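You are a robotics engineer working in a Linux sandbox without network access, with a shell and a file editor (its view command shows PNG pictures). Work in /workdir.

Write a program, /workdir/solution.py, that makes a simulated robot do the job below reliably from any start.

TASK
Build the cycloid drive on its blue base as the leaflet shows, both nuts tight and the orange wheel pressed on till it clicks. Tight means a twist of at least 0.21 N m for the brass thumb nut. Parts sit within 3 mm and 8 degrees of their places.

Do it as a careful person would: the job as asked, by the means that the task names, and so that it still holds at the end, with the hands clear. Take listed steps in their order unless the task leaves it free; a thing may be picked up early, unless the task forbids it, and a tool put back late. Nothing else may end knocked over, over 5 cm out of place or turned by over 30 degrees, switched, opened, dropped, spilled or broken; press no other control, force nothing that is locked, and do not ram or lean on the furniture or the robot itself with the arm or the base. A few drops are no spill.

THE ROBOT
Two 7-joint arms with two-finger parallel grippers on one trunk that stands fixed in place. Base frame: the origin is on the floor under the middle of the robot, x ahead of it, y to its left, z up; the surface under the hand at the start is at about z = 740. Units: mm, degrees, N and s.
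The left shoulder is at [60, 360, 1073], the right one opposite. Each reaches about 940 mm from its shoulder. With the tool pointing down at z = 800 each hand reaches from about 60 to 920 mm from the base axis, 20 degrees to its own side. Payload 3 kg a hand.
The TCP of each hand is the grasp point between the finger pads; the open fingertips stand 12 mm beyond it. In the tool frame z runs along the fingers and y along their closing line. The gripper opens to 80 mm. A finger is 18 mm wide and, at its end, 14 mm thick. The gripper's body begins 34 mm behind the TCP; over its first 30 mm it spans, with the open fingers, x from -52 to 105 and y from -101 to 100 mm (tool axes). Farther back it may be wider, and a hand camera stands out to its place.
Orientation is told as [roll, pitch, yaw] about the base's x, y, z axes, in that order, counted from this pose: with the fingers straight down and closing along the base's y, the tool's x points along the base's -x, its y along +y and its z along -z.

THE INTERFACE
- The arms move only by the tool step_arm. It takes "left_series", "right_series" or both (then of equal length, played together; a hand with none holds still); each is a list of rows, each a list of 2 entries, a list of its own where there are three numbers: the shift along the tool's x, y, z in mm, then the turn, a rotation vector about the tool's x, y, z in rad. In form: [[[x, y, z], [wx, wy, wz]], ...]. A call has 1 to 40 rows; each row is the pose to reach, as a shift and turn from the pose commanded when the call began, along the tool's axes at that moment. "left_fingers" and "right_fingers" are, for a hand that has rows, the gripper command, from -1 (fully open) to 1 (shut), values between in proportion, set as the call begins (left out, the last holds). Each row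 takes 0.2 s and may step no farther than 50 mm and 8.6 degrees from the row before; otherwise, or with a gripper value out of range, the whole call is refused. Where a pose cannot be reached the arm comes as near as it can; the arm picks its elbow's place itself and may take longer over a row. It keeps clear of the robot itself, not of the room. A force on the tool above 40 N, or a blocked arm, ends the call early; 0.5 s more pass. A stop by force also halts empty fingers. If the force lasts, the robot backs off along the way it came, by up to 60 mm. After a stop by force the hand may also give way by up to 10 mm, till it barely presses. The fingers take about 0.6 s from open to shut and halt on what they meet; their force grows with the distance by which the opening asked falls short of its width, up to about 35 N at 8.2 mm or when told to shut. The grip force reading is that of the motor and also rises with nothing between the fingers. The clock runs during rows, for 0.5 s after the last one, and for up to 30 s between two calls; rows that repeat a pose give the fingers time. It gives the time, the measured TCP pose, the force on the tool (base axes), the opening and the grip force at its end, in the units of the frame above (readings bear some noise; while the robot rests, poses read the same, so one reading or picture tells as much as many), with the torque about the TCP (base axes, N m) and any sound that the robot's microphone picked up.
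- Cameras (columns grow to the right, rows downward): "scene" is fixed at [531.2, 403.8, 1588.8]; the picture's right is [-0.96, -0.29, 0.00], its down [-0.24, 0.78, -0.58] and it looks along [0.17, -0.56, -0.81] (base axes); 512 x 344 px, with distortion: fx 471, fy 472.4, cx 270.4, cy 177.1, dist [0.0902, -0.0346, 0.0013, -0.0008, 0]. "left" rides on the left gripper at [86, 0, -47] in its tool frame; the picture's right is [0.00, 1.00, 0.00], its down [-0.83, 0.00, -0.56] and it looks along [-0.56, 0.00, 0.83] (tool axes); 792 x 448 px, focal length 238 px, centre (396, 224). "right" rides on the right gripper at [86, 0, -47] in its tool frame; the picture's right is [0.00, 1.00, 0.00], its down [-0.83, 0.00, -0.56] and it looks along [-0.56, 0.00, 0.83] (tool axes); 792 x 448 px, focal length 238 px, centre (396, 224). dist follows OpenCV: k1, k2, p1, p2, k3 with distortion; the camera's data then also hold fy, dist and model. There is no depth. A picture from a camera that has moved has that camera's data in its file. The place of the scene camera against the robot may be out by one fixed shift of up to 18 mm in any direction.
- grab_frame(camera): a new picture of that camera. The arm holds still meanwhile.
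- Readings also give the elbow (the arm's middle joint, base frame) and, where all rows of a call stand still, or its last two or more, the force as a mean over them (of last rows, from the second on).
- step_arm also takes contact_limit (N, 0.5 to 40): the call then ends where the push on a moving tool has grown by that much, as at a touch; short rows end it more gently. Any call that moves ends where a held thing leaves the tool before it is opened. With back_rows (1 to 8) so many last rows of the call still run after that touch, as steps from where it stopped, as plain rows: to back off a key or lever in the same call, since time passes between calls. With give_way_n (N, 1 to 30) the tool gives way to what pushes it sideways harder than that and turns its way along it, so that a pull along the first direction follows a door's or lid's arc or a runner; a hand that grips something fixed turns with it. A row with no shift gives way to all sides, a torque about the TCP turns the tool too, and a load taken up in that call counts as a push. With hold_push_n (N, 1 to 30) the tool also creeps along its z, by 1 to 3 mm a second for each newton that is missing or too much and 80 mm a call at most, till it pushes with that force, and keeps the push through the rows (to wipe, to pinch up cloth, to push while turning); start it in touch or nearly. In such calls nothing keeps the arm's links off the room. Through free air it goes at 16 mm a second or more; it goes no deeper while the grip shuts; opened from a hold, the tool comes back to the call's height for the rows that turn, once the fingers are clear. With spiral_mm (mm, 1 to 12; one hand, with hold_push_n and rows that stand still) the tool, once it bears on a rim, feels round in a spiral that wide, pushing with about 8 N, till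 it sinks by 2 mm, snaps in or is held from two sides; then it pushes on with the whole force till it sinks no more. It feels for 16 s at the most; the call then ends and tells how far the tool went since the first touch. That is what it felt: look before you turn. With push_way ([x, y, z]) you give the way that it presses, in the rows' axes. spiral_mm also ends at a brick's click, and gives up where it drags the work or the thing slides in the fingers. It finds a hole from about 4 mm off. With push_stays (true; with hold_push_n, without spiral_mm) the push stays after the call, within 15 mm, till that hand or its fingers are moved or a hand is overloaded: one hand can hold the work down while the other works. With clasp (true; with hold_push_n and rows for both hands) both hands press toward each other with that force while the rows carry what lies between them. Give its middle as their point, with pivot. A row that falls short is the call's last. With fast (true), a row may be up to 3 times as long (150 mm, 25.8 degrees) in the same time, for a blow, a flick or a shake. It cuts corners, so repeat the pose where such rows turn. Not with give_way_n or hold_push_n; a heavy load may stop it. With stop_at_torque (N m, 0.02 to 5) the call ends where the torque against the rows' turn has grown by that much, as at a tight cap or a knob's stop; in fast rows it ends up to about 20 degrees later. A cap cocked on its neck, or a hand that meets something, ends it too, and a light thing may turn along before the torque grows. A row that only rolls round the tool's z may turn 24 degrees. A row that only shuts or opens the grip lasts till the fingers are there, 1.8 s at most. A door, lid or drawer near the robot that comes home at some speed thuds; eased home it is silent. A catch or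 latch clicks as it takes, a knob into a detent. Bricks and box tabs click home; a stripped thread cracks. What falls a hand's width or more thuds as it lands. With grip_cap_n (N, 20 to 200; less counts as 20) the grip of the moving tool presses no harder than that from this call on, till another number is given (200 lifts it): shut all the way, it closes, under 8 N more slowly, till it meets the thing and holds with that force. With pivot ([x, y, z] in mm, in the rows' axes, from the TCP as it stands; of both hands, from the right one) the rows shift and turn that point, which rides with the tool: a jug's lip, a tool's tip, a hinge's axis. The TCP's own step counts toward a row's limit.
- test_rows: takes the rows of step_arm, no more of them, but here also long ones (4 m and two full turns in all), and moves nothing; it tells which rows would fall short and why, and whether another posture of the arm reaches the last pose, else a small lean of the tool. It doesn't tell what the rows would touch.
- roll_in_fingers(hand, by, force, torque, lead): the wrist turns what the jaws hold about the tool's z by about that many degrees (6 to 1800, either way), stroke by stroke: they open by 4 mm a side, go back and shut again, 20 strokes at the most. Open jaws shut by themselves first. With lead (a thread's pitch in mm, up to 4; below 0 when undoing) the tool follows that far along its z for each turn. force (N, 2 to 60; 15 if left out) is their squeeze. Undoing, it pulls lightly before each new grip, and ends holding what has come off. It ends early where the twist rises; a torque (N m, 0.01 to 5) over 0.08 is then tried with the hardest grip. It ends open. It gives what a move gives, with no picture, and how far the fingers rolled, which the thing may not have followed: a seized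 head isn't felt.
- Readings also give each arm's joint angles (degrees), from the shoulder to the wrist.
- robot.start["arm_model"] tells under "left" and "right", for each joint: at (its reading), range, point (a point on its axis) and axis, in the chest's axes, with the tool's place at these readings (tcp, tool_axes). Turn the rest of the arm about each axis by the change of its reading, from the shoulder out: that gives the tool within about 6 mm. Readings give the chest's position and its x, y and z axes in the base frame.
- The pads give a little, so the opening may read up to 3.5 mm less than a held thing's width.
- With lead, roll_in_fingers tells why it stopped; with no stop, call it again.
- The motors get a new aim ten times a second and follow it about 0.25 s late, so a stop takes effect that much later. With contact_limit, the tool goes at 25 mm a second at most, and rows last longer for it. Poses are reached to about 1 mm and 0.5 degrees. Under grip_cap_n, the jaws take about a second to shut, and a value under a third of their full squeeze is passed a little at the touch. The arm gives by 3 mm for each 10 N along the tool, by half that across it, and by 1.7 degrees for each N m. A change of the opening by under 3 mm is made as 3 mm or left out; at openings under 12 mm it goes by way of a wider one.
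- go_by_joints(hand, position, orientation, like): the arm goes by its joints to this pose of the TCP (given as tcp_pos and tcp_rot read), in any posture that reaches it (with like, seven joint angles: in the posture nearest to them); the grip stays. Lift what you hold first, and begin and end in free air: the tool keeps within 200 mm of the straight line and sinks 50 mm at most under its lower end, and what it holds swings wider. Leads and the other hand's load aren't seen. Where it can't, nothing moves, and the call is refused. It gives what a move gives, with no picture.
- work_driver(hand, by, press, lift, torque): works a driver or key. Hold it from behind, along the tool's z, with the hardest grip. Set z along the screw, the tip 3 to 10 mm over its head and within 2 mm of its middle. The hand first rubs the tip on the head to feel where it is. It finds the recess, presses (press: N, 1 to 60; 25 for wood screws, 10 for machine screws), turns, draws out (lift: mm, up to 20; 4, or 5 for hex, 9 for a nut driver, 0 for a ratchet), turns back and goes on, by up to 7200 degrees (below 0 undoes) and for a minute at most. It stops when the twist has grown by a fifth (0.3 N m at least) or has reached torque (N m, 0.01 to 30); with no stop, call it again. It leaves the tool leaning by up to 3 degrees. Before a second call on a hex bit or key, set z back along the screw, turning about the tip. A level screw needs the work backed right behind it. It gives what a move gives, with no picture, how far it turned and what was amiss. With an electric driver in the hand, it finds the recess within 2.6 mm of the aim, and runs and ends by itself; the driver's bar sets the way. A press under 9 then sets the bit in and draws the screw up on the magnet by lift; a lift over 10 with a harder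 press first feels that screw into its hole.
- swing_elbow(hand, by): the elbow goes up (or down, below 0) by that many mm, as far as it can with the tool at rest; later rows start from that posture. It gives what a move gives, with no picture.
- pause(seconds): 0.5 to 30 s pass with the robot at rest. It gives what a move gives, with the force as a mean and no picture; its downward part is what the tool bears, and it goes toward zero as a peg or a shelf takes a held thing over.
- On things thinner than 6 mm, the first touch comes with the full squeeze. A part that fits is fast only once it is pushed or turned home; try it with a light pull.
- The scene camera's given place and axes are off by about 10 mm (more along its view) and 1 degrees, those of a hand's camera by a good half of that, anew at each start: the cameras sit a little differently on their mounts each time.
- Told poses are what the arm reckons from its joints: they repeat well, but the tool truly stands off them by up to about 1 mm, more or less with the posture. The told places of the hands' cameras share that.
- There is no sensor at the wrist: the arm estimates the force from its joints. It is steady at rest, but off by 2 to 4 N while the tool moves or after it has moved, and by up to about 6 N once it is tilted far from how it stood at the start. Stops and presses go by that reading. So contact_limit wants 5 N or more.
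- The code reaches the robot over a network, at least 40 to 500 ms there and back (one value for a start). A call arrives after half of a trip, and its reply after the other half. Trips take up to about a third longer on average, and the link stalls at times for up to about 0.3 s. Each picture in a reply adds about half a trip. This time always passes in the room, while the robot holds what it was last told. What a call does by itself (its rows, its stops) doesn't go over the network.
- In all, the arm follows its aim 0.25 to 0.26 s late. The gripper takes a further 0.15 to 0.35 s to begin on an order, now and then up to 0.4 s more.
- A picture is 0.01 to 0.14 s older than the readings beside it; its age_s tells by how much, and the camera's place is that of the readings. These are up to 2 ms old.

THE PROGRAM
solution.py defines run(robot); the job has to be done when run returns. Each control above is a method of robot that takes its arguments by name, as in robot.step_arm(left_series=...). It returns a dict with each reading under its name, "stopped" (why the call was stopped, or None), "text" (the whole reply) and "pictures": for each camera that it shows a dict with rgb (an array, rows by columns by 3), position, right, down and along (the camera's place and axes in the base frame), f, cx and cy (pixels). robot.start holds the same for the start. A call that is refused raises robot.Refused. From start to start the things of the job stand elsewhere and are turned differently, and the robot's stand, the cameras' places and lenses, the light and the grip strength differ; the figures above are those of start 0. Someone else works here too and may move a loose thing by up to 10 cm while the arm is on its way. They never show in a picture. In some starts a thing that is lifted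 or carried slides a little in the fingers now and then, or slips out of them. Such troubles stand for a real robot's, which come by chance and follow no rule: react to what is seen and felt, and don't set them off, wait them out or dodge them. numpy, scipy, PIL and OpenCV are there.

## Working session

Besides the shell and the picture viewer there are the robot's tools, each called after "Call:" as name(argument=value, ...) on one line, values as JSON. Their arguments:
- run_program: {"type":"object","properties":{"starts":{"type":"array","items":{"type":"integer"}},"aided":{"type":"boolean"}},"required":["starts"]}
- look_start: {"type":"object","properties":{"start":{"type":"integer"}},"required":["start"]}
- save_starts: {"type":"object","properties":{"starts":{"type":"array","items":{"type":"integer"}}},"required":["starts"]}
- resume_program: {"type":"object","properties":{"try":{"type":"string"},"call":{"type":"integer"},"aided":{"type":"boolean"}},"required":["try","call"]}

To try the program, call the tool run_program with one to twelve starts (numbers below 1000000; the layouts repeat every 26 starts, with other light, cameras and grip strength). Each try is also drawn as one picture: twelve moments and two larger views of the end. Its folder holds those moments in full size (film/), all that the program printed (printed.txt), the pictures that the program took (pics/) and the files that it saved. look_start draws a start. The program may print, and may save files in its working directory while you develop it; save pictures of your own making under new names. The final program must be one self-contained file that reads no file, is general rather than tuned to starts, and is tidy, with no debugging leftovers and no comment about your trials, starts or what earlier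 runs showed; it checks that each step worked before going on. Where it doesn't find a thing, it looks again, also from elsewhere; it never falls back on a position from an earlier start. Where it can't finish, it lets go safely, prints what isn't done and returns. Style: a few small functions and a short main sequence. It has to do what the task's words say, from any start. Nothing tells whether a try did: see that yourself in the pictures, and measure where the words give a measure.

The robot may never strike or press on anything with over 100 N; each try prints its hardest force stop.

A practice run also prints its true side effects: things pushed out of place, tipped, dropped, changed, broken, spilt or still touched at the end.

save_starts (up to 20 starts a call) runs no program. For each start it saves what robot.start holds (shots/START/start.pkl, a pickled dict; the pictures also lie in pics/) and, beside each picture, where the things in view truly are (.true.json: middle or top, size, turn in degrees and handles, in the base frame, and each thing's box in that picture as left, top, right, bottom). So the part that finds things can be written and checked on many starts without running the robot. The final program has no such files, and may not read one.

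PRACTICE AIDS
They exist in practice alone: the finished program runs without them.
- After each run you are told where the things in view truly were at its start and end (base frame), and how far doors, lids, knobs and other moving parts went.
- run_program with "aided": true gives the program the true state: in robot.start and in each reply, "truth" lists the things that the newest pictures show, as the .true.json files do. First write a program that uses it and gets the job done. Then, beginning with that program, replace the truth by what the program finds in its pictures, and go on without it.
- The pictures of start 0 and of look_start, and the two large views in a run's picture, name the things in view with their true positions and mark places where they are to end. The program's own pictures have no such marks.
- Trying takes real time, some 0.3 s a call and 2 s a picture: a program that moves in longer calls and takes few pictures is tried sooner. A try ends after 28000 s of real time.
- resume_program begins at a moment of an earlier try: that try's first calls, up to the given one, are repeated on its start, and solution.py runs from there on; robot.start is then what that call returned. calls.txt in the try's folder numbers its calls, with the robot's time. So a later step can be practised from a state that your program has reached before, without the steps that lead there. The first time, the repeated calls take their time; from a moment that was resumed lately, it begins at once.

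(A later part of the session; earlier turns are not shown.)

```bash
cd /workdir; cat src/d_job.py; cat build.sh; cat dev/dbg.py
```

```text
# ---------------------------------------------------------------- the bench

SURVEY = [(-55, -160, 0), (-55, 160, 0), (-110, 0, 0), (60, -150, 70), (30, 150, -60), (60, -150, 170), (30, 150, 170)]


class Bench:
    """The two arms, and what they know of the tray and of the things on it."""

    def __init__(self, robot):
        self.left, self.right = Arm(robot, "left"), Arm(robot, "right")
        self.base = self.tray = self.rests = self.last_pick = None
        self.loose = []       # things on the tray
        self.built = []       # things on the base, in the base's own axes

    def arm(self, arm):
        """Makes way for this arm."""
        (self.left if arm is self.right else self.right).park()
        return arm

    def find_base(self):
        """Finds the base from high up, and gives the picture that showed it."""
        arm = self.arm(self.right)
        for y in (-180, 20, -380):
            arm.travel(np.array([640.0, y]), 0, height=TRAVEL + 100, rest=2, opening=80)
            shot = arm.look()
            shot.mount = arm.mount = rough_mount(shot)
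            for base in detect(shot, BASE, np.array([760, y, TABLE + 6 + STAND]), (200, 260), 0.5):
                self.base = replace(base, yaw=wrap(base.yaw, 180))
                return shot
        raise Trouble("the base is not to be seen")

    def calibrate(self, arm, views):
        """Finds how the arm's camera sits on the hand, from pictures of the base. Gives these pictures."""
        shots = []
        for pos, yaw in views:
            arm.travel(pos, yaw, rest=3, opening=80)
            shots.append(arm.look())
        first = not self.right.calibrated
        shots[0].mount = rough_mount(shots[0])
        if first:
            self.base = refine(shots[0], search(shots[0], self.base, 12, 3))
        arm.mount, base = fit_mount(shots, self.base, (4, 4, 4, 2) if first else (0.3, 0.3, 0.2, 0.1))
        note('mount', arm.side, arm.mount, base)  #DBG
        if base.score < 0.4:
            raise Trouble(f"the {arm.side} camera does not show the fingers and the base plainly")
        if first:
            self.base = base
        arm.calibrated = True
        return shots

    def prepare(self):
        overview = self.find_base()
        shots = self.calibrate(self.right, [(self.base.pos - 15 * heading(yaw), yaw) for yaw in (0, -70, 70, 160)])
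        overview.mount = self.right.mount
        self.tray = find_tray([overview] + shots, self.base)
        note('kit', self.base, self.tray)  #DBG
        if self.tray.score < 0.5:
            raise Trouble("the tray is not to be seen")
        self.survey(PARTS)
        self.rests = next((replace(t, pos=t.pos - 8 * UP) for t in self.loose if t.kind is BRIDGE), None)

    def in_place(self, thing):
        """A thing given in the base's axes, in those of the robot."""
        return Thing(thing.kind, self.base.at(*thing.pos), self.base.yaw + thing.yaw)

    def columns(self, but=None):
        """All that a hand must keep clear of, as rows of (x, y, top, radius)."""
        plate = [(0, side * y, 0, radius) for side in (-1, 1) for y, radius in ((0, 57), (28, 40), (50, 25), (70, 12))]
        pins = [(*PIN_CIRCLE * heading(60.0 * k)[:2], 16, 4) for k in range(6)]
        posts = [(0, -POST_SPAN, 43, 3), (0, POST_SPAN, 43, 3), (0, 0, 23, 4)]
        things = [t for t in self.loose if t is not but] + [self.in_place(t) for t in self.built]
        things += [self.rests] if self.rests else []
        return [[*self.base.at(*c[:3]), c[3]] for c in plate + pins + posts] + [c for t in things for c in t.columns()]

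    def missing(self, kind):
        return kind.count - sum(t.kind is kind for t in self.built)

    def on_tray(self, shot, kind, least):
        """The things of a kind that a picture shows on the tray, save those that would lie behind the base."""
        around = [self.base.at(x, y, z) for x, y in BASE.edges[::4, :2] for z in (-STAND, 0, 30 * bool(self.built))]
        screen = cv2.convexHull(shot.project(np.array(around)).astype(np.float32))
        things = detect(shot, kind, self.tray.pos + kind.rest * UP, TRAY_HALF + 20, least)
        pixels = [tuple(shot.project(t.at(z=kind.columns[0][2] / 2)).tolist()) for t in things]
        return [t for t, pixel in zip(things, pixels) if cv2.pointPolygonTest(screen, pixel, False) <= 0]

    def spot(self, shot):
        """Adds the things that a picture shows on the tray to those known. Tells whether any of them was new."""
        seen = [t for t in self.loose if t.kind in FALLEN.values()]
        for kind in filter(self.missing, PARTS):
            for thing in self.on_tray(shot, kind, kind.sure):
                if not thing.overlaps(seen):
                    seen.append(thing)
        new = [t for t in seen if not any(u.kind is t.kind and gap(u.pos, t.pos) < 8 for u in self.loose)]
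        note('new', *new) if new else None  #DBG
        self.loose += new
        return bool(new)

    def spot_faint(self, shots, kind):
        """Adds the things of a kind, fallen or not, that no one picture shows plainly but on which several agree."""
        for form in filter(None, (FALLEN.get(kind), kind)):
            found = [t for shot in shots for t in self.on_tray(shot, form, form.sure - 0.15)]
            support = {t: sum(u.score for u in found if t.matches(u)) for t in found}
            for thing in sorted(found, key=lambda t: (-support[t], -t.score)):
                if self.unseen(kind) and support[thing] > form.sure and not thing.overlaps(self.loose):
                    note('faint', thing, support[thing])  #DBG
                    self.loose.append(thing)

    def unseen(self, kind):
        return sum(t.kind in (kind, FALLEN.get(kind)) for t in self.loose) < self.missing(kind)

    def survey(self, kinds):
        """Looks the tray over anew, from as many sides as it takes to find all things of these kinds."""
        arm = self.arm(self.right)
        self.loose, shots = [], []
        for x, y, yaw in SURVEY:
            arm.travel(self.tray.at(x, y), yaw, rest=2, opening=80)
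            shots.append(arm.look())
            self.spot(shots[-1])
            if len(shots) > 1 and not any(map(self.unseen, kinds)):
                return
        for kind in filter(self.unseen, kinds):
            self.spot_faint(shots, kind)

    def see_base(self, shot):
        """Follows the base, which stands loose on the tray. Tells whether the picture showed it."""
        rollers = [t for t in self.built if t.kind is ROLLER]
        base = refine(shot, self.base, (3, 3, 0.15, 2), (5, 3, 2, 1.5), rollers)
        if base.score < 0.42:
            moved = [replace(t, yaw=base.yaw + wrap(t.yaw - base.yaw, 180))
                     for t in detect(shot, BASE, self.base.pos, (170, 170), 0.3)]
            base = max([base] + [refine(shot, t, riders=rollers) for t in moved], key=lambda t: t.score)
        note('base', base, base.pos - self.base.pos)  #DBG
        if base.score > 0.33:
            self.base = replace(base, pos=np.r_[base.pos[:2], 0.7 * self.base.pos[2] + 0.3 * base.pos[2]])
        return base.score > 0.33

    def free_spots(self, thing, yaw):
        """Clear places on the tray within the right arm's easy reach, the nearest to the thing first."""
        columns, room = np.array(self.columns(thing)), thing.kind.radius + 22
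        spots = [self.tray.at(x, y) for x in np.arange(room - TRAY_HALF[0], TRAY_HALF[0] - room, 16)
                 for y in np.arange(room - TRAY_HALF[1], TRAY_HALF[1] - room, 16)]
        spots = [p for p in spots if self.right.stretch(p) < REACH - 20 and gap(p, self.base.pos) > 85 + room
                 and (np.linalg.norm(columns[:, :2] - p[:2], axis=1) - columns[:, 3]).min() > room]
        return [Thing(thing.kind, p, yaw) for p in sorted(spots, key=lambda p: gap(p, thing.pos))]

    def plan_seating(self, thing, seat, columns):
        liked_yaw = 100 if thing.kind is NUT else 0
        pitches = (0, 8, -8, 16, -16) if thing.kind in (ROLLER, SPACER) else (0, 8, -8)
        return plan_move(self.right, thing, seat, pitches, columns, self.tray, thing.kind.key, liked_yaw)

    def plan_relay(self, thing, seat, columns, lift=0, tip=0):
        """A move that sets a thing down again, where the right hand can take it to its seat."""

        def strain(arm, thing, pitch, yaws=YAWS):
            return pose_costs(arm, thing, yaws, pitch, columns, self.tray).min()

        raised = replace(thing, pos=thing.pos + lift * UP)
        ways = [(strain(arm, raised, pitch, grasp_yaws(thing, tip)) + abs(pitch) + 6 * (arm is self.left), arm, pitch)
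                for arm in (self.right, self.left) for pitch in range(-44, 45, 4) if abs(pitch + tip) <= 44]
        spots = self.free_spots(thing, seat.yaw)
        for _, arm, pitch in sorted((way for way in ways if np.isfinite(way[0])), key=lambda way: way[0])[:6]:
            for spot in spots:
                if strain(arm, spot, pitch + tip) < 4 and strain(self.right, spot, 0) < 1:
                    standing = replace(spot, kind=seat.kind)
                    move = plan_move(arm, raised, standing if tip else spot, [pitch], columns, self.tray,
                                     key=360 * (thing.kind is CAM), tip=tip)
                    if move and self.plan_seating(standing, seat, columns):
                        return replace(move, thing=thing, lift=lift)
        return None

    def plan(self, seat):
        """The next move that brings a thing to the seat, or nearer to it."""
        kind, relay = seat.kind, self.plan_relay
        over_rim = partial(relay, lift=max(RIM + 14.5 - kind.grip, 0))
        for form, planners in ((kind, (self.plan_seating, relay, over_rim)),
                               (FALLEN.get(kind), (partial(relay, tip=72), partial(relay, tip=-72), relay))):
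            things = sorted((t for t in self.loose if t.kind is form), key=lambda t: self.right.stretch(t.pos))
            for planner, thing in product(planners, things):
                move = planner(thing, seat, self.columns(thing))
                if move:
                    return move
        return None


# ---------------------------------------------------------------- handling

def look_closely(bench, move):
    """Hovers over the thing and finds it anew. Tells whether the move is still good."""
    arm, thing, kind = bench.arm(move.arm), move.thing, move.thing.kind
    if not arm.calibrated:
        bench.calibrate(arm, [(bench.base.at(-90, 170), -30), (bench.base.at(-60, 150), -70)])
    arm.travel(thing.pos, move.pick_yaw, move.pitch, opening=kind.width + 10)
    arm.move(thing.at(z=kind.grip + 62), rest=2)
    shot = arm.look()
    seen = refine(shot, search(shot, thing, 6, 4))
    if kind is CAM:
        seen.yaw = cam_yaw(shot, seen)
    note('close', seen, seen.pos - thing.pos)  #DBG
    if seen.score < 0.4 or seen.yaw is None:
        bench.loose.remove(thing)
        bench.spot(shot)
        return False
    turned = kind is CAM and abs(wrap(seen.yaw - thing.yaw)) > 6
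    thing.pos, thing.yaw = seen.pos, seen.yaw
    return not bench.spot(shot) and not turned


def pick(bench, move):
    """Takes the thing that the hand hovers over, and lifts it."""
    arm, thing = move.arm, move.thing
    grasp = thing.at(z=grip_height(thing.kind, move.pitch) + move.lift)
    arm.move(grasp + (thing.kind.columns[0][2] - thing.kind.grip + 18) * UP, step=25, rest=2)
    bench.loose.remove(thing)
    if not arm.move(grasp, step=5, rest=1, contact_limit=9) and arm.pos[2] > grasp[2] + 4:
        raise Slipped(f"something is in the way at the {thing.kind.name}")
    arm.take(thing)
    bench.last_pick = move
    if thing.kind is HUB:
        arm.rise(arm.aim[2] + 40, 20, rest=1)
        find_hub_pins(arm, arm.look())
    arm.rise(step=30)


def find_hub_pins(arm, shot):
    yaws = np.arange(0, 72, 0.5)
    hub = arm.carried()
    scores = pin_scores(shot, hub, yaws)
    arm.held.yaw += yaws[scores.argmax()] - hub.yaw
    note('pins', yaws[scores.argmax()], scores.max())  #DBG


def check_hold(arm, shot):
    """Corrects the held thing's place in the fingers, should it have slid."""
    thing = arm.carried()
    seen = max((refine(shot, replace(thing, pos=thing.pos + slide * UP), (0.2, 0.2, 3, 3))
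                for slide in (0, -3, -6, -9)), key=lambda t: t.score)
    note('hold', seen, (seen.pos - thing.pos) @ spin(arm.yaw), seen.yaw - thing.yaw)  #DBG
    if seen.score > 0.4 and seen.pos[2] < thing.pos[2] - 1.5:
        arm.held.pos[2] += seen.pos[2] - thing.pos[2]
    if seen.score > 0.4 and thing.kind.period:
        arm.held.yaw += seen.yaw - thing.yaw


def tool_pose(arm, goal, near_yaw):
    """The TCP's place and the yaw that put the held thing at its goal."""
    key = goal.kind.key
    yaw = near_yaw + (wrap(goal.yaw - arm.held.yaw - near_yaw, key) if key else 0)
    return goal.pos - spin(yaw) @ arm.held.pos, yaw


def set_down(bench, arm, spot, yaw, pitch):
    """Stands the held thing on the tray."""
    pos = spot.pos - spin(yaw) @ arm.held.pos
    arm.travel(pos, yaw, pitch)
    arm.move(pos + 14 * UP, step=35)
    arm.move(pos - 1.5 * UP, step=4, contact_limit=6)
    bench.loose.append(replace(arm.carried(), kind=spot.kind, pos=spot.pos))
    arm.release(spot.kind.width)
    arm.rise()


def put_back(bench):
    """Takes the held thing back to where it came from."""
    move = bench.last_pick
    move.arm.rise(step=15)
    set_down(bench, move.arm, move.thing, move.pick_yaw, move.pitch)


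def fetch(bench, seat):
    """Brings a thing for the seat into the right hand, by way of a nearer place if need be. Gives that last move."""
    surveys = 0
    for _ in range(10):
        goal = bench.in_place(seat)
        move = bench.plan(goal)
        note('plan', move and (move.arm.side, move.thing, move.goal.pos, move.pitch, move.pick_yaw, move.place_yaw, move.cost, move.lift, move.tip))  #DBG
        if not move and surveys == 2:
            break
        if not move:
            bench.survey([seat.kind])
            surveys += 1
        elif look_closely(bench, move):
            pick(bench, move)
            if move.goal is goal:
                return move
            set_down(bench, move.arm, move.goal, move.place_yaw, move.pitch + move.tip)
    raise Trouble(f"no {seat.kind.name} is to be found where a hand can take it")


def insert(bench, move, seat, entry):
    """Lowers the held thing onto its seat, feeling for the way in if it stands on a rim. Tells whether it got there.

    entry is the height over the plate at which its foot may first touch.
    """
    arm, kind = move.arm, seat.kind
    arm.travel(bench.in_place(seat).pos, move.place_yaw, move.pitch, rest=2)
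    shot = arm.look()
    check_hold(arm, shot)
    if not bench.see_base(shot):
        return False
    nudge = {CAM: 12, DISC: 3, HUB: 2.5, BRIDGE: 0.8}.get(kind, 0)
    for k in (0, 1, -1, 2, -2, 3, -3) if nudge else (0, 0):
        goal = replace(seat, yaw=seat.yaw + k * nudge)
        if kind is CAM:
            goal.pos = THROW * heading(goal.yaw)
        pos, yaw = tool_pose(arm, bench.in_place(goal), move.place_yaw)
        arm.move(pos + (entry + 6 - seat.pos[2]) * UP, yaw, step=25, turn=6, rest=2)
        arm.move(pos - UP, step=4, contact_limit=8)
        left, before = arm.pos[2] - pos[2], np.inf
        while 1.5 < left < before - 1:
            left, before = arm.press(8, rows=4) - pos[2], left
        if left > 2 and k == 0:
            left = arm.press(9, spiral_mm=3) - pos[2]
        note('insert', k, left, arm.pos - pos)  #DBG
        if left <= 2:
            return True
        arm.rise(pos[2] + entry + 6 - seat.pos[2], 10)
    return False


def seated(bench, seat):
    """The thing on its seat, in the base's axes, if it shows there from above or else from another side."""
    arm = bench.right
    arm.rise(rest=2)
    for yaw in (None, 0, 70, -70):
        if yaw is not None:
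            arm.travel(bench.in_place(seat).pos - 25 * heading(yaw), yaw, rest=2)
        shot = arm.look()
        bench.see_base(shot)
        goal = bench.in_place(seat)
        seen = refine(shot, goal, (1.5, 1.5, 0.2, 4) if seat.kind in (CAM, CAM_BEARING, DISC) else (0.3, 0.3, 2, 2))
        note('seated', seen, seen.pos - goal.pos, seen.yaw - goal.yaw)  #DBG
        if seen.score > 0.45 and np.linalg.norm(seen.pos - goal.pos) < 2:
            return Thing(seat.kind, (seen.pos - bench.base.pos) @ spin(bench.base.yaw), seen.yaw - bench.base.yaw)
    return None


def mount(bench, kind, place, entry, yaw=0.0, stop=None, fasten=None):
    """Puts one part on its place on the base, and sees that it sits there.

    stop is the height to which the fingers bring it, if that isn't its last; fasten then does the rest.
    """
    seat = Thing(kind, np.array(place, float), yaw)
    brought = seat if stop is None else replace(seat, pos=np.r_[seat.pos[:2], stop])
    for _ in range(5):
        note('MOUNT', kind.name, seat.pos)  #DBG
        try:
            move = fetch(bench, brought)
            if not insert(bench, move, brought, entry):
                put_back(bench)
                continue
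            if fasten:
                fasten(bench, seat)
            bench.right.release(kind.width)
        except Slipped as why:
            print(f"Trying again: {why}.")
            for arm in (bench.left, bench.right):
                if not arm.parked:
                    arm.release(kind.width)
                    arm.rise()
            bench.survey([kind])
            continue
        thing = seated(bench, seat)
        if thing:
            bench.built.append(thing)
            return thing
        bench.survey([kind])
    raise Trouble(f"the {kind.name} does not go onto its place")


def turning_range(arm):
    """The yaws between which the hand can turn where it is."""
    low, high = arm.yaw_range(arm.aim)
    ends = []
    for way in (-2, 2):
        yaw = arm.yaw
        while low < yaw + way < high and arm.stretch(arm.aim, yaw + way, arm.pitch) < REACH:
            yaw += way
        ends.append(yaw)
    return ends


def stroke(arm, centre, start, end, **limits):
    """Grips the nut at one yaw, turns it toward the other and lets go. Gives the turn made and the twist borne."""
    arm.move(centre, start, turn=24)
    arm.fingers(0)
    if arm.read("opening") < NUT.width - 5:
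        raise Slipped("the nut is not on its post")
    arm.move(centre - (start - end) / 360 * UP, end, **limits)
    twist = arm.read("wrist_torque")[2]
    arm.release(NUT.width)
    note('stroke', start, arm.yaw, twist - arm.read("wrist_torque")[2])  #DBG
    return start - arm.yaw, twist - arm.read("wrist_torque")[2]


def screw_down(bench, seat):
    """Runs the nut down its post, then wrings it till the pads have slipped on it several times.

    Quick strokes bite harder than slow ones.
    """
    arm = bench.right
    low, high = turning_range(arm)
    lowest = bench.in_place(seat).pos[2] + grip_height(NUT, arm.pitch) + 0.3
    centre, start, turned, twists = arm.aim - UP, arm.yaw, 0.0, []
    arm.held = None
    while turned < THREAD + 250:
        turn, _ = stroke(arm, centre, start, low, turn=24, stop_at_torque=0.3)
        if turn < start - low - 1 and turned + turn > THREAD - 150:
            break
        start, turned = high, turned + max(turn, 20)
        centre[2] = max(centre[2] - turn / 360, lowest)
    centre[2] = lowest
    for k in range(36):
        start = (low + high) / 2 + 40 - 5 * (k % 6)
        twist = stroke(arm, centre, start, start - 70, turn=24 if 4 <= len(twists) < 8 else 7)[1]
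        if twists or twist > 0.1:
            twists.append(twist)
        if len(twists) >= 9 and max(twists) > TIGHT + 0.04:
            break
    if max(twists, default=0) < TIGHT:
        raise Trouble("a nut does not come tight")
    print(f"The nut bore a twist of {max(twists):.2f} N m.")


def press_home(bench, seat):
    """Pushes the wheel on till it clicks, at need with the shut fingers on its top."""
    arm = bench.right
    arm.heard = ""
    arm.press(26, rows=6)
    if not arm.heard:
        arm.release(WHEEL.width)
        top = bench.in_place(seat).at(z=14 + 12)
        arm.rise(top[2] + 8)
        arm.fingers(0)
        arm.move(top, step=3, contact_limit=8)
        arm.press(30, rows=8)
        arm.rise(top[2] + 8)
    if not arm.heard:
        raise Trouble("the wheel does not click")


# ---------------------------------------------------------------- the job

def build(bench):
    bench.prepare()
    cam = mount(bench, CAM, (THROW, 0, 0), entry=23)
    crank = bearing(mount(bench, CAM_BEARING, THROW * heading(bearing(cam.pos)), entry=23).pos)
    for angle in (0, 60, -60, 120, -120, 180):
        mount(bench, ROLLER, PIN_CIRCLE * heading(angle), entry=16)
    disc = mount(bench, DISC, THROW * heading(crank), entry=23, yaw=36 - crank / 5)
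    mount(bench, HUB, (0, 0, 2), entry=19, yaw=disc.yaw)
    for y in (POST_SPAN, -POST_SPAN):
        mount(bench, SPACER, (0, y, 0), entry=43)
    mount(bench, BRIDGE, (0, 0, 25.5), entry=52, yaw=90)
    mount(bench, TOP_BEARING, (0, 0, 28.5), entry=52, stop=32.5)
    for y in (-POST_SPAN, POST_SPAN):
        mount(bench, NUT, (0, y, 33.5), entry=43, stop=39.5, fasten=screw_down)
    mount(bench, WHEEL, (0, 0, 41), entry=52, stop=42, fasten=press_home)


def run(robot):
    bench = Bench(robot)
    try:
        build(bench)
        print("The drive is built.")
    except (Trouble, Slipped, robot.Refused) as why:
        undone = ", ".join(kind.name for kind in PARTS if bench.missing(kind))
        print(f"Stopped: {why}. Not done: {undone}.")
    for arm in (bench.left, bench.right):
        with suppress(Trouble, Slipped, robot.Refused):
            if arm.held:
                put_back(bench)
        with suppress(Trouble, Slipped, robot.Refused):
            arm.park()
#!/bin/bash
# build.sh [final]
cd /workdir
if [ "$1" = final ]; then cat src/*.py | grep -v '#DBG' > solution.py; else cat src/*.py dev/dbg.py $1 > solution.py; fi
python -c "import ast;ast.parse(open('solution.py').read())"; wc -l solution.py


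# ---- debugging
import pickle as _pk, sys as _sys
np.set_printoptions(precision=2, suppress=True, linewidth=250)
_LOG = open('log.txt', 'w'); _SHOTS = []; _N = [0, None]
def _f(a):
    if isinstance(a, Thing): return f'<{a.kind.name} {np.round(a.pos,2)} {a.yaw if a.yaw is None else round(float(a.yaw),1)} s{a.score:.2f}>'
    if isinstance(a, tuple): return ' '.join(map(_f, a))
    if isinstance(a, (float, np.floating)): return f'{a:.2f}'
    return str(a)
def note(*a): print('#', *map(_f, a), file=_LOG, flush=True)
def note_call(arm, n, limits):
    o = arm.reply; _N[0] += 1
    extra = [l[:150] for l in o['text'].split('\n') if not l.startswith(('left_', 'right_', 'chest', 'time_s', 'left joints', 'right joints'))]
    lim = {k.replace('right_', '').replace('left_', '')[:7]: round(v, 2) for k, v in limits.items() if k != 'push_way'}
    print(_N[0], o['time_s'], arm.side[0], _sys._getframe(3).f_code.co_name, n, lim or '', arm.read('tcp_pos'), arm.read('tcp_rot'), 'F', arm.read('ft_force'), 'Tz', arm.read('wrist_torque')[2], 'o', arm.read('opening'), arm.read('finger_force'), extra or '', file=_LOG, flush=True)
def note_shot(arm):
    _N[0] += 1
    h = arm.held and arm.carried()
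    _SHOTS.append(dict(call=_N[0], side=arm.side, pos=arm.pos, rot=arm.rot, opening=arm.read('opening'), mount=arm.mount, tag=_sys._getframe(2).f_code.co_name, held=h and (h.kind.name, h.pos, h.yaw), truth=_N[1]))
    _pk.dump(_SHOTS, open('shots.pkl', 'wb'))
    tr = [(np.array(x['centre']) - h.pos - [0, 0, h.kind.columns[0][2] / 2], x['size'], x['yaw']) for x in _N[1] or [] if h and gap(x['centre'], h.pos) < 25 and abs(x['centre'][2] - h.pos[2]) < 40]
    print(_N[0], 'shot', len(_SHOTS) - 1, _SHOTS[-1]['tag'], ('TRUE', h.kind.name, tr, round(h.yaw, 1)) if h else '', file=_LOG, flush=True)
_run = run
def run(robot):
    class Spy:
        def __getattr__(self, k): return getattr(robot, k)
        def grab_frame(self, **kw):
            o = robot.grab_frame(**kw); _N[1] = o.get('truth'); return o
    _run(Spy())
```

```bash
cd /workdir; ls runs | tail -15; python dev/sum.py 024 | cut -c1-220 | head -80; python dev/nuts.py 024 | cut -c1-200 | head -50
```

```text
023_start11
023_start7
023_start8
024_start52
024_start53
024_start54
024_start56
024_start60
024_start62
024_start67
024_start69
024_start70
024_start71
024_start75
024_start76
024_start52 .. |cam |camb |rol H(0.9,y0.0,s0.32) SPIRAL |rol SPIRAL |rol2 C(-2.5,-3.4,s0.98) SPIRAL |rol C(-0.9,-4.3,s1.0) |rol C(-1.0,-4.5,s0.98) |lob |hub pins3.03 SPIRAL |spa H(-2.1,y0.0,s0.85) |spa S(0.5,0.0,-0.1,y0.
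024_start53 .. |cam |camb |rol C(3.5,2.0,s0.99) SPIRAL |rol C(3.2,1.3,s0.99) |rol2 C(3.8,1.3,s0.99) SPIRAL |rol C(4.2,1.1,s0.94) |rol C(4.3,1.6,s0.98) H(1.8,y0.0,s0.52) |lob |hub pins3.26 |spa B(1.5,0.4,s0.45) SPIRAL |sp
024_start54 .. |cam SPIRAL |camb |rol2 |rol .. |rol2 |rol2 |lob |hub pins4.81 |spa |spa |bri |top |nut B(-0.5,-1.9,s0.62) |nut B(-0.5,2.4,s0.62) |whe <snap>
024_start56 .. |cam |camb |rol C(-0.9,-3.1,s1.0) |rol C(-1.1,-3.4,s1.0) |rol2 C(-1.4,-5.1,s0.99) |rol C(-1.0,-4.6,s0.98) |rol C(-0.9,-5.5,s1.0) |lob |hub pins4.58 |spa S(-0.2,-0.1,0.5,y0.0,s0.46) |spa |bri |top |nut B(-0
024_start60 .. |cam |camb |rol SPIRAL |rol SPIRAL |rol2 |rol H(0.4,y0.0,s0.35) |rol |lob |hub pins3.61 |spa S(-0.2,-0.0,-0.8,y0.0,s0.51) |spa |bri |top |nut |nut B(1.0,0.6,s0.52) B(0.2,2.8,s0.61) |whe <snap>
024_start62 .. |cam SPIRAL |camb C(0.5,1.3,s0.02) |rol H(0.7,y0.0,s0.33) SPIRAL |rol SPIRAL |rol2 C(-2.2,-3.7,s0.97) |rol C(-1.0,-4.0,s0.94) |rol C(-0.6,-4.6,s1.0) |lob |hub pins5.58 |spa |spa S(0.4,0.1,0.1,y0.0,s0.49) |
024_start67 .. |cam C(-4.8,0.0,s0.01) C(-6.3,8.4,s0.92) SPIRAL |camb SPIRAL |rol SPIRAL |rol SPIRAL |rol2 |rol2 |lob |hub pins6.01 |spa |spa |bri |top |nut B(-0.1,-3.2,s0.61) |nut B(0.8,2.3,s0.54) |whe SPIRAL <snap>
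024_start69 .. |cam |camb |rol H(0.3,y0.0,s0.38) SPIRAL |rol2 |rol2 C(2.6,-3.1,s0.96) |rol C(2.8,-3.4,s0.95) |lob B(1.8,-0.7,s0.61) |hub pins4.39 B(-1.0,0.5,s0.72) |spa B(1.1,0.1,s0.63) SPIRAL |spa B(-0.4,-1.1,s0.66) S(-
024_start70 .. |cam SPIRAL |camb SPIRAL |rol2 SPIRAL |rol .. |rol2 |rol SPIRAL |rol C(-0.2,-3.2,s0.94) |lob |hub pins4.84 |spa |spa S(0.1,0.0,-0.3,y0.0,s0.54) |bri |top |nut B(-0.7,-2.7,s0.64) |nut B(-1.6,3.2,s0.69) |whe
024_start71 .. |cam SPIRAL |camb |rol C(-0.8,-3.7,s0.95) SPIRAL |rol C(-1.2,-4.2,s0.97) |rol C(-0.6,-5.8,s0.98) |rol SPIRAL S(0.1,-0.4,-1.4,y0.0,s0.88) |rol C(-1.6,-5.6,s0.99) H(0.3,y0.0,s0.38) |rol C(-1.8,-7.6,s0.98) |l
024_start75 .. |cam SPIRAL |camb |rol SPIRAL |rol C(1.3,-0.4,s0.03) |rol2 |rol2 |lob |hub pins9.02 |spa S(-0.4,-0.1,-0.3,y0.0,s0.46) |spa SPIRAL |bri |top |nut |nut B(-0.0,1.1,s0.6) |whe <snap>
024_start76 .. |cam SLIP@25 ....... |cam NONE ....... NONE ....... NONE
024_start52  [  0.  - grip 38.8 left -0.07  850.3 wrings 0 -80.0 -86.0 over 25.0
024_start52  [ 0.  70 grip 39.4 left -0.24  850.1 wrings 0 -105.0 -110.0 over 23.0
024_start53  [  0.  - grip 40.5 left 0.03  849.7 wrings 0 -80.0 -85.0 over 24.0
024_start53  [ 0.  70 grip 40.3 left -0.29  850.0 wrings 0 -148.0 -150.0 over 21.0
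024_start54  [  0.  - grip 34.9 left 0.19  849.7 wrings 0 -80.0 -80.0 over 20.0
024_start54  [ 0.  70 grip 34.7 left -0.07  848.9 wrings 0 -100.0 -102.0 over 22.0
024_start56  [  0.  - grip 27.1 left -0.51  849.1 wrings 0 -80.0 -78.0 over 17.0
024_start56  [ 0.  70 grip 27.0 left 0.04  849.7 wrings 0 -100.0 -97.0 over 16.0
024_start60  [  0.  - grip 36.2 left -0.21  850.1 wrings 0 -80.0 -82.0 over 22.0
024_start60  [ 0.  70 grip 36.1 left -0.45  850.7 wrings 0 -92.0 -96.0 over 23.0
024_start62  [  0.  - grip 35.6 left -0.07  850.1 wrings 0 -80.0 -80.0 over 19.0
024_start62  [ 0.  70 grip 36.0 left -0.57  849.9 wrings 0 -101.0 -99.0 over 18.0
024_start67  [  0.  - grip 26.4 left 0.06  849.8 wrings 0 -80.0 -76.0 over 16.0
024_start67  [ 0.  70 grip 25.7 left 0.23  850.8 wrings 0 -152.0 -149.0 over 16.0
024_start69  [  0.  - grip 39.7 left 0.07  850.4 wrings 0 -80.0 -85.0 over 25.0
024_start69  [ 0.  70 grip 40.2 left -0.05  850.2 wrings 0 -96.0 -101.0 over 24.0
024_start70  [  0.  - grip 28.7 left -0.49  850.1 wrings 0 -80.0 -79.0 over 18.0
024_start70  [ 0.  70 grip 29.5 left -0.28  850.0 wrings 0 -104.0 -104.0 over 20.0
024_start71  [  0.  - grip 27.0 left -0.13  850.2 wrings 0 -80.0 -77.0 over 16.0
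024_start71  [ 0.  70 grip 26.6 left -0.13  851.0 wrings 0 -92.0 -94.0 over 22.0
024_start75  [  0.  - grip 43.4 left 0.29  851.0 wrings 0 -80.0 -84.0 over 24.0
024_start75  [ 0.  70 grip 43.7 left 0.11  850.9 wrings 0 -96.0 -100.0 over 25.0
```

```bash
cd /workdir; cat runs/024_start76/printed.txt; cut -c1-230 runs/024_start76/log.txt | sed -n 18,75p
```

```text
Trying again: the cam left the fingers.
Stopped: no cam is to be found where a hand can take it. Not done: bridge, lobed disc, hub, wheel, top bearing, cam, nut, cam bearing, roller, spacer.
15 shot 6 survey 
# new <nut [630.78  -0.67 746.03] 0.0 s1.00> <cam bearing [635.2   58.92 746.03] 0.0 s1.00> <roller [845.47 -39.42 746.03] 0.0 s1.00> <spacer [734.67  63.9  746.03] 0.0 s1.00> <spacer [734.74  12.14 746.03] 0.0 s1.00>
# MOUNT cam [3.45 0.   0.  ]
# plan right <cam [734.48 -39.58 746.03] 0.0 s1.00> [ 793.65 -175.42  796.03] 0 -12.02 -12.00 0.72 0 0
16 30.3 r travel 1 {'fast': 1, 'fingers': 0.25} [733.9, -39.8, 902.3] [-0.1, -0.1, -11.9] F [-1.2, 0.4, 0.5] Tz 0.04 o 29.8 0.0 
17 31.8 r look_closely 4  [734.5, -39.7, 824.1] [-0.1, -0.1, -11.9] F [-0.4, 0.9, 0.4] Tz 0.08 o 29.8 0.0 
18 shot 7 look_closely 
# close <cam [734.64 -39.46 746.03] -0.8 s0.97> [0.16 0.13 0.  ]
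19 35.1 r pick 4  [734.1, -39.4, 783.4] [-0.1, -0.1, -11.9] F [-0.7, 0.3, -0.1] Tz 0.12 o 29.8 0.1 
20 37.0 r pick 6 {'contact': 9} [734.4, -39.1, 761.8] [0.3, 0.2, -11.9] F [-1.0, -0.4, 0.6] Tz 0.03 o 29.8 0.1 
21 38.3 r take 1 {'fingers': 1.0} [734.4, -39.1, 761.8] [0.3, 0.2, -11.9] F [-0.2, -0.8, 0.7] Tz -0.01 o 19.2 24.9 
22 40.0 r rise 5  [734.9, -40.1, 901.4] [0.2, 0.3, -11.9] F [-0.4, 0.3, -1.0] Tz 0.1 o 19.2 24.9 
23 42.0 r travel 7  [793.8, -175.6, 901.4] [0.2, 0.2, -11.9] F [-0.8, 0.3, -0.2] Tz 0.12 o 19.2 25.1 
24 shot 8 insert ('TRUE', 'cam', [(array([-0.1 , -0.34, -0.13]), [20.0, 20.0, 19.0], -90.0)], np.float64(-0.8))
# hold <cam [ 793.64 -175.49  885.83] -0.8 s0.89> [-0.49  0.08  0.2 ] 0.00
# base <base [ 790.29 -175.68  795.86] -0.1 s0.94> [ 0.09 -0.25 -0.17]
25 43.9 r insert 5  [793.3, -175.4, 841.3] [-0.1, 0.0, -11.4] F [-0.6, -1.0, -0.2] Tz 0.14 o 0.0 19.6 ['stopped in row 5 (right hand): the held thing left the tool; the commanded pose is now the measured one']
26 45.1 r release 1 {'fingers': 0.3} [793.3, -175.6, 841.2] [-0.2, 0.0, -11.4] F [-0.6, -1.0, -0.1] Tz 0.12 o 27.9 0.0 
27 46.2 r rise 2  [793.4, -175.6, 901.7] [-0.2, 0.0, -11.4] F [0.6, -0.4, -0.2] Tz 0.01 o 27.9 0.0 
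28 48.1 r travel 6 {'fast': 1, 'fingers': -1.0} [681.2, -336.9, 902.2] [0.0, 0.1, 0.0] F [0.4, -0.6, 0.1] Tz 0.15 o 80.0 0.1 
29 shot 9 survey 
# new <bridge [ 639.52 -176.41  756.03] -89.9 s0.97> <lobed disc [ 834.34 -411.87  746.03] 0.0 s1.00> <hub [ 697.56 -322.79  746.03] 0.0 s1.00> <wheel [ 647.6  -405.16  746.03] 0.0 s0.99> <top bearing [ 695.21 -117.14  746.03] 0.0
30 51.3 r travel 8 {'fast': 1, 'fingers': -1.0} [681.6, -15.7, 901.6] [0.0, 0.1, -0.1] F [-1.1, 0.3, -0.4] Tz 0.08 o 80.0 0.1 
31 shot 10 survey 
# new <nut [630.52  -0.36 746.03] 0.0 s1.00> <cam bearing [635.12  59.34 746.03] 0.0 s1.00> <roller [845.68 -39.25 746.03] 0.0 s1.00> <spacer [734.6   64.29 746.03] 0.0 s1.00> <spacer [734.68  12.45 746.03] 0.0 s1.00>
32 54.8 r travel 5 {'fast': 1, 'fingers': -1.0} [626.4, -177.0, 901.8] [-0.1, 0.0, -0.1] F [-1.0, -0.9, -0.6] Tz 0.12 o 80.0 0.0 
33 shot 11 survey 
34 58.8 r travel 6 {'fast': 1, 'fingers': -1.0} [796.8, -325.2, 902.6] [-0.1, 0.0, 70.0] F [-0.9, -1.2, -0.6] Tz 0.14 o 80.0 0.0 
35 shot 12 survey 
36 63.0 r travel 9 {'fast': 1, 'fingers': -1.0} [765.8, -26.7, 901.4] [0.1, 0.1, -59.8] F [-0.5, -0.7, -0.2] Tz 0.09 o 80.0 0.0 
37 shot 13 survey 
38 67.8 r travel 14 {'fast': 1, 'fingers': -1.0} [796.6, -326.6, 902.7] [-0.1, -0.1, 170.1] F [-0.6, 0.5, 1.0] Tz 0.06 o 80.0 0.0 
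39 shot 14 survey 
40 71.3 r travel 8 {'fast': 1, 'fingers': -1.0} [766.7, -25.7, 901.4] [0.1, -0.1, 169.9] F [-0.3, -1.2, 0.3] Tz 0.07 o 80.0 0.0 
41 shot 15 survey 
# MOUNT cam [3.45 0.   0.  ]
# plan None
42 78.5 r travel 11 {'fast': 1, 'fingers': -1.0} [681.5, -336.4, 902.8] [-0.1, 0.0, 0.1] F [-0.9, 0.4, -1.0] Tz 0.1 o 80.0 0.1 
43 shot 16 survey 
# new <bridge [ 640.2  -175.7   756.03] 90.0 s0.94> <lobed disc [ 835.03 -411.8   746.03] -0.2 s0.99> <hub [ 698.06 -322.39  746.03] 0.0 s1.00> <wheel [ 647.95 -404.82  746.03] 0.0 s0.98> <top bearing [ 696.14 -116.26  746.03] 0.0
44 82.2 r travel 8 {'fast': 1, 'fingers': -1.0} [681.7, -16.2, 901.7] [0.0, -0.2, -0.1] F [-0.5, 0.4, -0.9] Tz 0.11 o 80.0 0.0 
45 shot 17 survey 
# new <nut [630.58  -0.17 746.03] 0.0 s1.00> <cam bearing [635.14  59.41 746.03] 0.0 s1.00> <roller [845.07 -39.3  746.03] 0.0 s1.00> <spacer [734.51  64.29 746.03] 0.0 s1.00> <spacer [734.52  12.56 746.03] 0.0 s1.00>
46 85.6 r travel 5 {'fast': 1, 'fingers': -1.0} [626.3, -176.4, 902.1] [0.0, -0.2, 0.0] F [-0.3, 0.3, 0.9] Tz 0.13 o 80.0 0.1 
47 shot 18 survey 
48 88.8 r travel 6 {'fast': 1, 'fingers': -1.0} [795.9, -326.3, 901.6] [-0.1, 0.1, 70.0] F [-1.5, 0.0, 0.9] Tz 0.16 o 80.0 0.1 
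49 shot 19 survey 
50 92.1 r travel 9 {'fast': 1, 'fingers': -1.0} [766.1, -25.5, 902.1] [-0.1, 0.0, -60.0] F [-1.1, -0.1, 0.0] Tz 0.1 o 80.0 0.1 
51 shot 20 survey 
52 97.4 r travel 14 {'fast': 1, 'fingers': -1.0} [797.0, -326.4, 901.8] [-0.1, 0.2, 170.0] F [-0.1, -1.4, -0.2] Tz 0.19 o 80.0 0.0 
53 shot 21 survey 
54 100.8 r travel 8 {'fast': 1, 'fingers': -1.0} [766.6, -25.7, 901.5] [0.1, -0.2, 169.9] F [0.5, -1.6, -1.5] Tz 0.16 o 80.0 0.1 
55 shot 22 survey 
# plan None
56 108.2 r travel 11 {'fast': 1, 'fingers': -1.0} [681.7, -337.2, 901.9] [0.2, 0.2, -0.1] F [-0.4, 0.9, -0.1] Tz -0.02 o 80.0 0.0 
57 shot 23 survey 
# new <bridge [ 640.04 -176.34  756.03] -90.0 s0.94> <lobed disc [ 833.86 -412.21  746.03] -0.3 s0.99> <hub [ 697.57 -322.81  746.03] 0.0 s1.00> <wheel [ 647.51 -405.01  746.03] 0.0 s0.98> <top bearing [ 695.91 -117.12  746.03] 0.
58 111.8 r travel 8 {'fast': 1, 'fingers': -1.0} [681.3, -16.0, 901.7] [-0.1, -0.1, 0.0] F [-0.9, -0.1, -0.2] Tz 0.01 o 80.0 0.1 
```

```bash
cd /workdir; grep -l "left the tool" runs/*/log.txt | while read f; do echo "== $f"; grep -n -B6 "left the tool" $f | cut -c1-200 | grep -v "^--" | tail -8; done; grep -h "Trying again" runs/*/printed.txt | sort | uniq -c; cat runs/024_start76/calls.txt | sed -n 20,30p; ls runs/024_start76
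```

```text
== runs/016_start0/log.txt
486-338 540.5 r look_closely 4  [600.1, -242.3, 820.4] [-0.1, -0.1, 0.2] F [0.3, -0.4, -1.6] Tz -0.11 o 39.7 0.0 
487-339 shot 59 look_closely 
488-# close <top bearing [ 599.58 -241.8   745.1 ] 0.0 s0.98> [-0.91  0.9   0.  ]
489-340 542.2 r pick 4  [600.1, -241.4, 773.5] [-0.1, -0.1, 0.2] F [1.6, -0.4, -1.2] Tz -0.03 o 39.7 0.0 
490-341 543.6 r pick 4 {'contact': 9} [599.8, -241.8, 758.6] [0.2, 0.0, -0.2] F [1.2, -0.5, -0.3] Tz 0.08 o 39.7 0.1 
491-342 544.6 r take 1 {'fingers': 1.0} [599.9, -241.8, 758.5] [0.2, 0.0, -0.2] F [1.4, -0.5, -0.4] Tz 0.08 o 29.1 35.4 
492:343 546.1 r rise 5  [599.5, -242.3, 882.3] [0.2, 0.0, -0.2] F [1.9, 0.7, -1.5] Tz -0.1 o 0.0 26.8 ['stopped in row 5 (right hand): the held thing left the tool; the commanded pose is now the measu
== runs/022_start48/log.txt
494-326 504.0 r look_closely 4  [630.0, 49.2, 823.2] [-0.1, 0.1, 0.0] F [-1.2, -0.9, 1.0] Tz -0.14 o 38.1 0.0 
495-327 shot 62 look_closely 
496-# close <nut [628.9   50.06 746.25] 0.0 s0.92> [-1.52  0.24 -0.  ]
497-328 505.9 r pick 4  [629.1, 49.9, 779.3] [-0.1, 0.1, 0.0] F [-1.8, 1.2, 0.3] Tz -0.06 o 38.1 0.0 
498-329 507.6 r pick 5 {'contact': 9} [629.1, 50.6, 760.8] [-0.1, 0.0, 0.0] F [-1.4, 0.6, 0.9] Tz -0.04 o 38.1 0.1 
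499-330 508.9 r take 1 {'fingers': 1.0} [629.1, 50.5, 760.9] [-0.1, 0.0, 0.0] F [-1.5, 0.7, 1.3] Tz -0.01 o 26.9 30.9 
500:331 510.2 r rise 5  [629.0, 49.9, 854.7] [-0.1, 0.1, 0.0] F [-0.7, -0.3, -0.9] Tz -0.17 o 0.0 23.9 ['stopped in row 4 (right hand): the held thing left the tool; the commanded pose is now the meas
== runs/024_start76/log.txt
28-21 38.3 r take 1 {'fingers': 1.0} [734.4, -39.1, 761.8] [0.3, 0.2, -11.9] F [-0.2, -0.8, 0.7] Tz -0.01 o 19.2 24.9 
29-22 40.0 r rise 5  [734.9, -40.1, 901.4] [0.2, 0.3, -11.9] F [-0.4, 0.3, -1.0] Tz 0.1 o 19.2 24.9 
30-23 42.0 r travel 7  [793.8, -175.6, 901.4] [0.2, 0.2, -11.9] F [-0.8, 0.3, -0.2] Tz 0.12 o 19.2 25.1 
31-24 shot 8 insert ('TRUE', 'cam', [(array([-0.1 , -0.34, -0.13]), [20.0, 20.0, 19.0], -90.0)], np.float64(-0.8))
32-# hold <cam [ 793.64 -175.49  885.83] -0.8 s0.89> [-0.49  0.08  0.2 ] 0.00
33-# base <base [ 790.29 -175.68  795.86] -0.1 s0.94> [ 0.09 -0.25 -0.17]
34:25 43.9 r insert 5  [793.3, -175.4, 841.3] [-0.1, 0.0, -11.4] F [-0.6, -1.0, -0.2] Tz 0.14 o 0.0 19.6 ['stopped in row 5 (right hand): the held thing left the tool; the commanded pose is now the me
      4 Trying again: something is in the way at the cam.
      1 Trying again: something is in the way at the lobed disc.
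      5 Trying again: something is in the way at the wheel.
      1 Trying again: the cam left the fingers.
      1 Trying again: the fingers did not shut on the cam bearing.
      1 Trying again: the fingers did not shut on the cam.
      7 Trying again: the fingers did not shut on the roller.
      1 Trying again: the fingers did not shut on the wheel.
      1 Trying again: the nut left the fingers.
      1 Trying again: the top bearing left the fingers.
20 37.0 s step_arm
21 38.3 s step_arm
22 40.0 s step_arm
23 42.0 s step_arm
24 42.2 s grab_frame
25 43.9 s step_arm
26 45.1 s step_arm
27 46.2 s step_arm
28 48.1 s step_arm
29 48.2 s grab_frame
30 51.3 s step_arm
calls.txt
film
film.png
log.txt
pics
printed.txt
shots.pkl
solution.py
```

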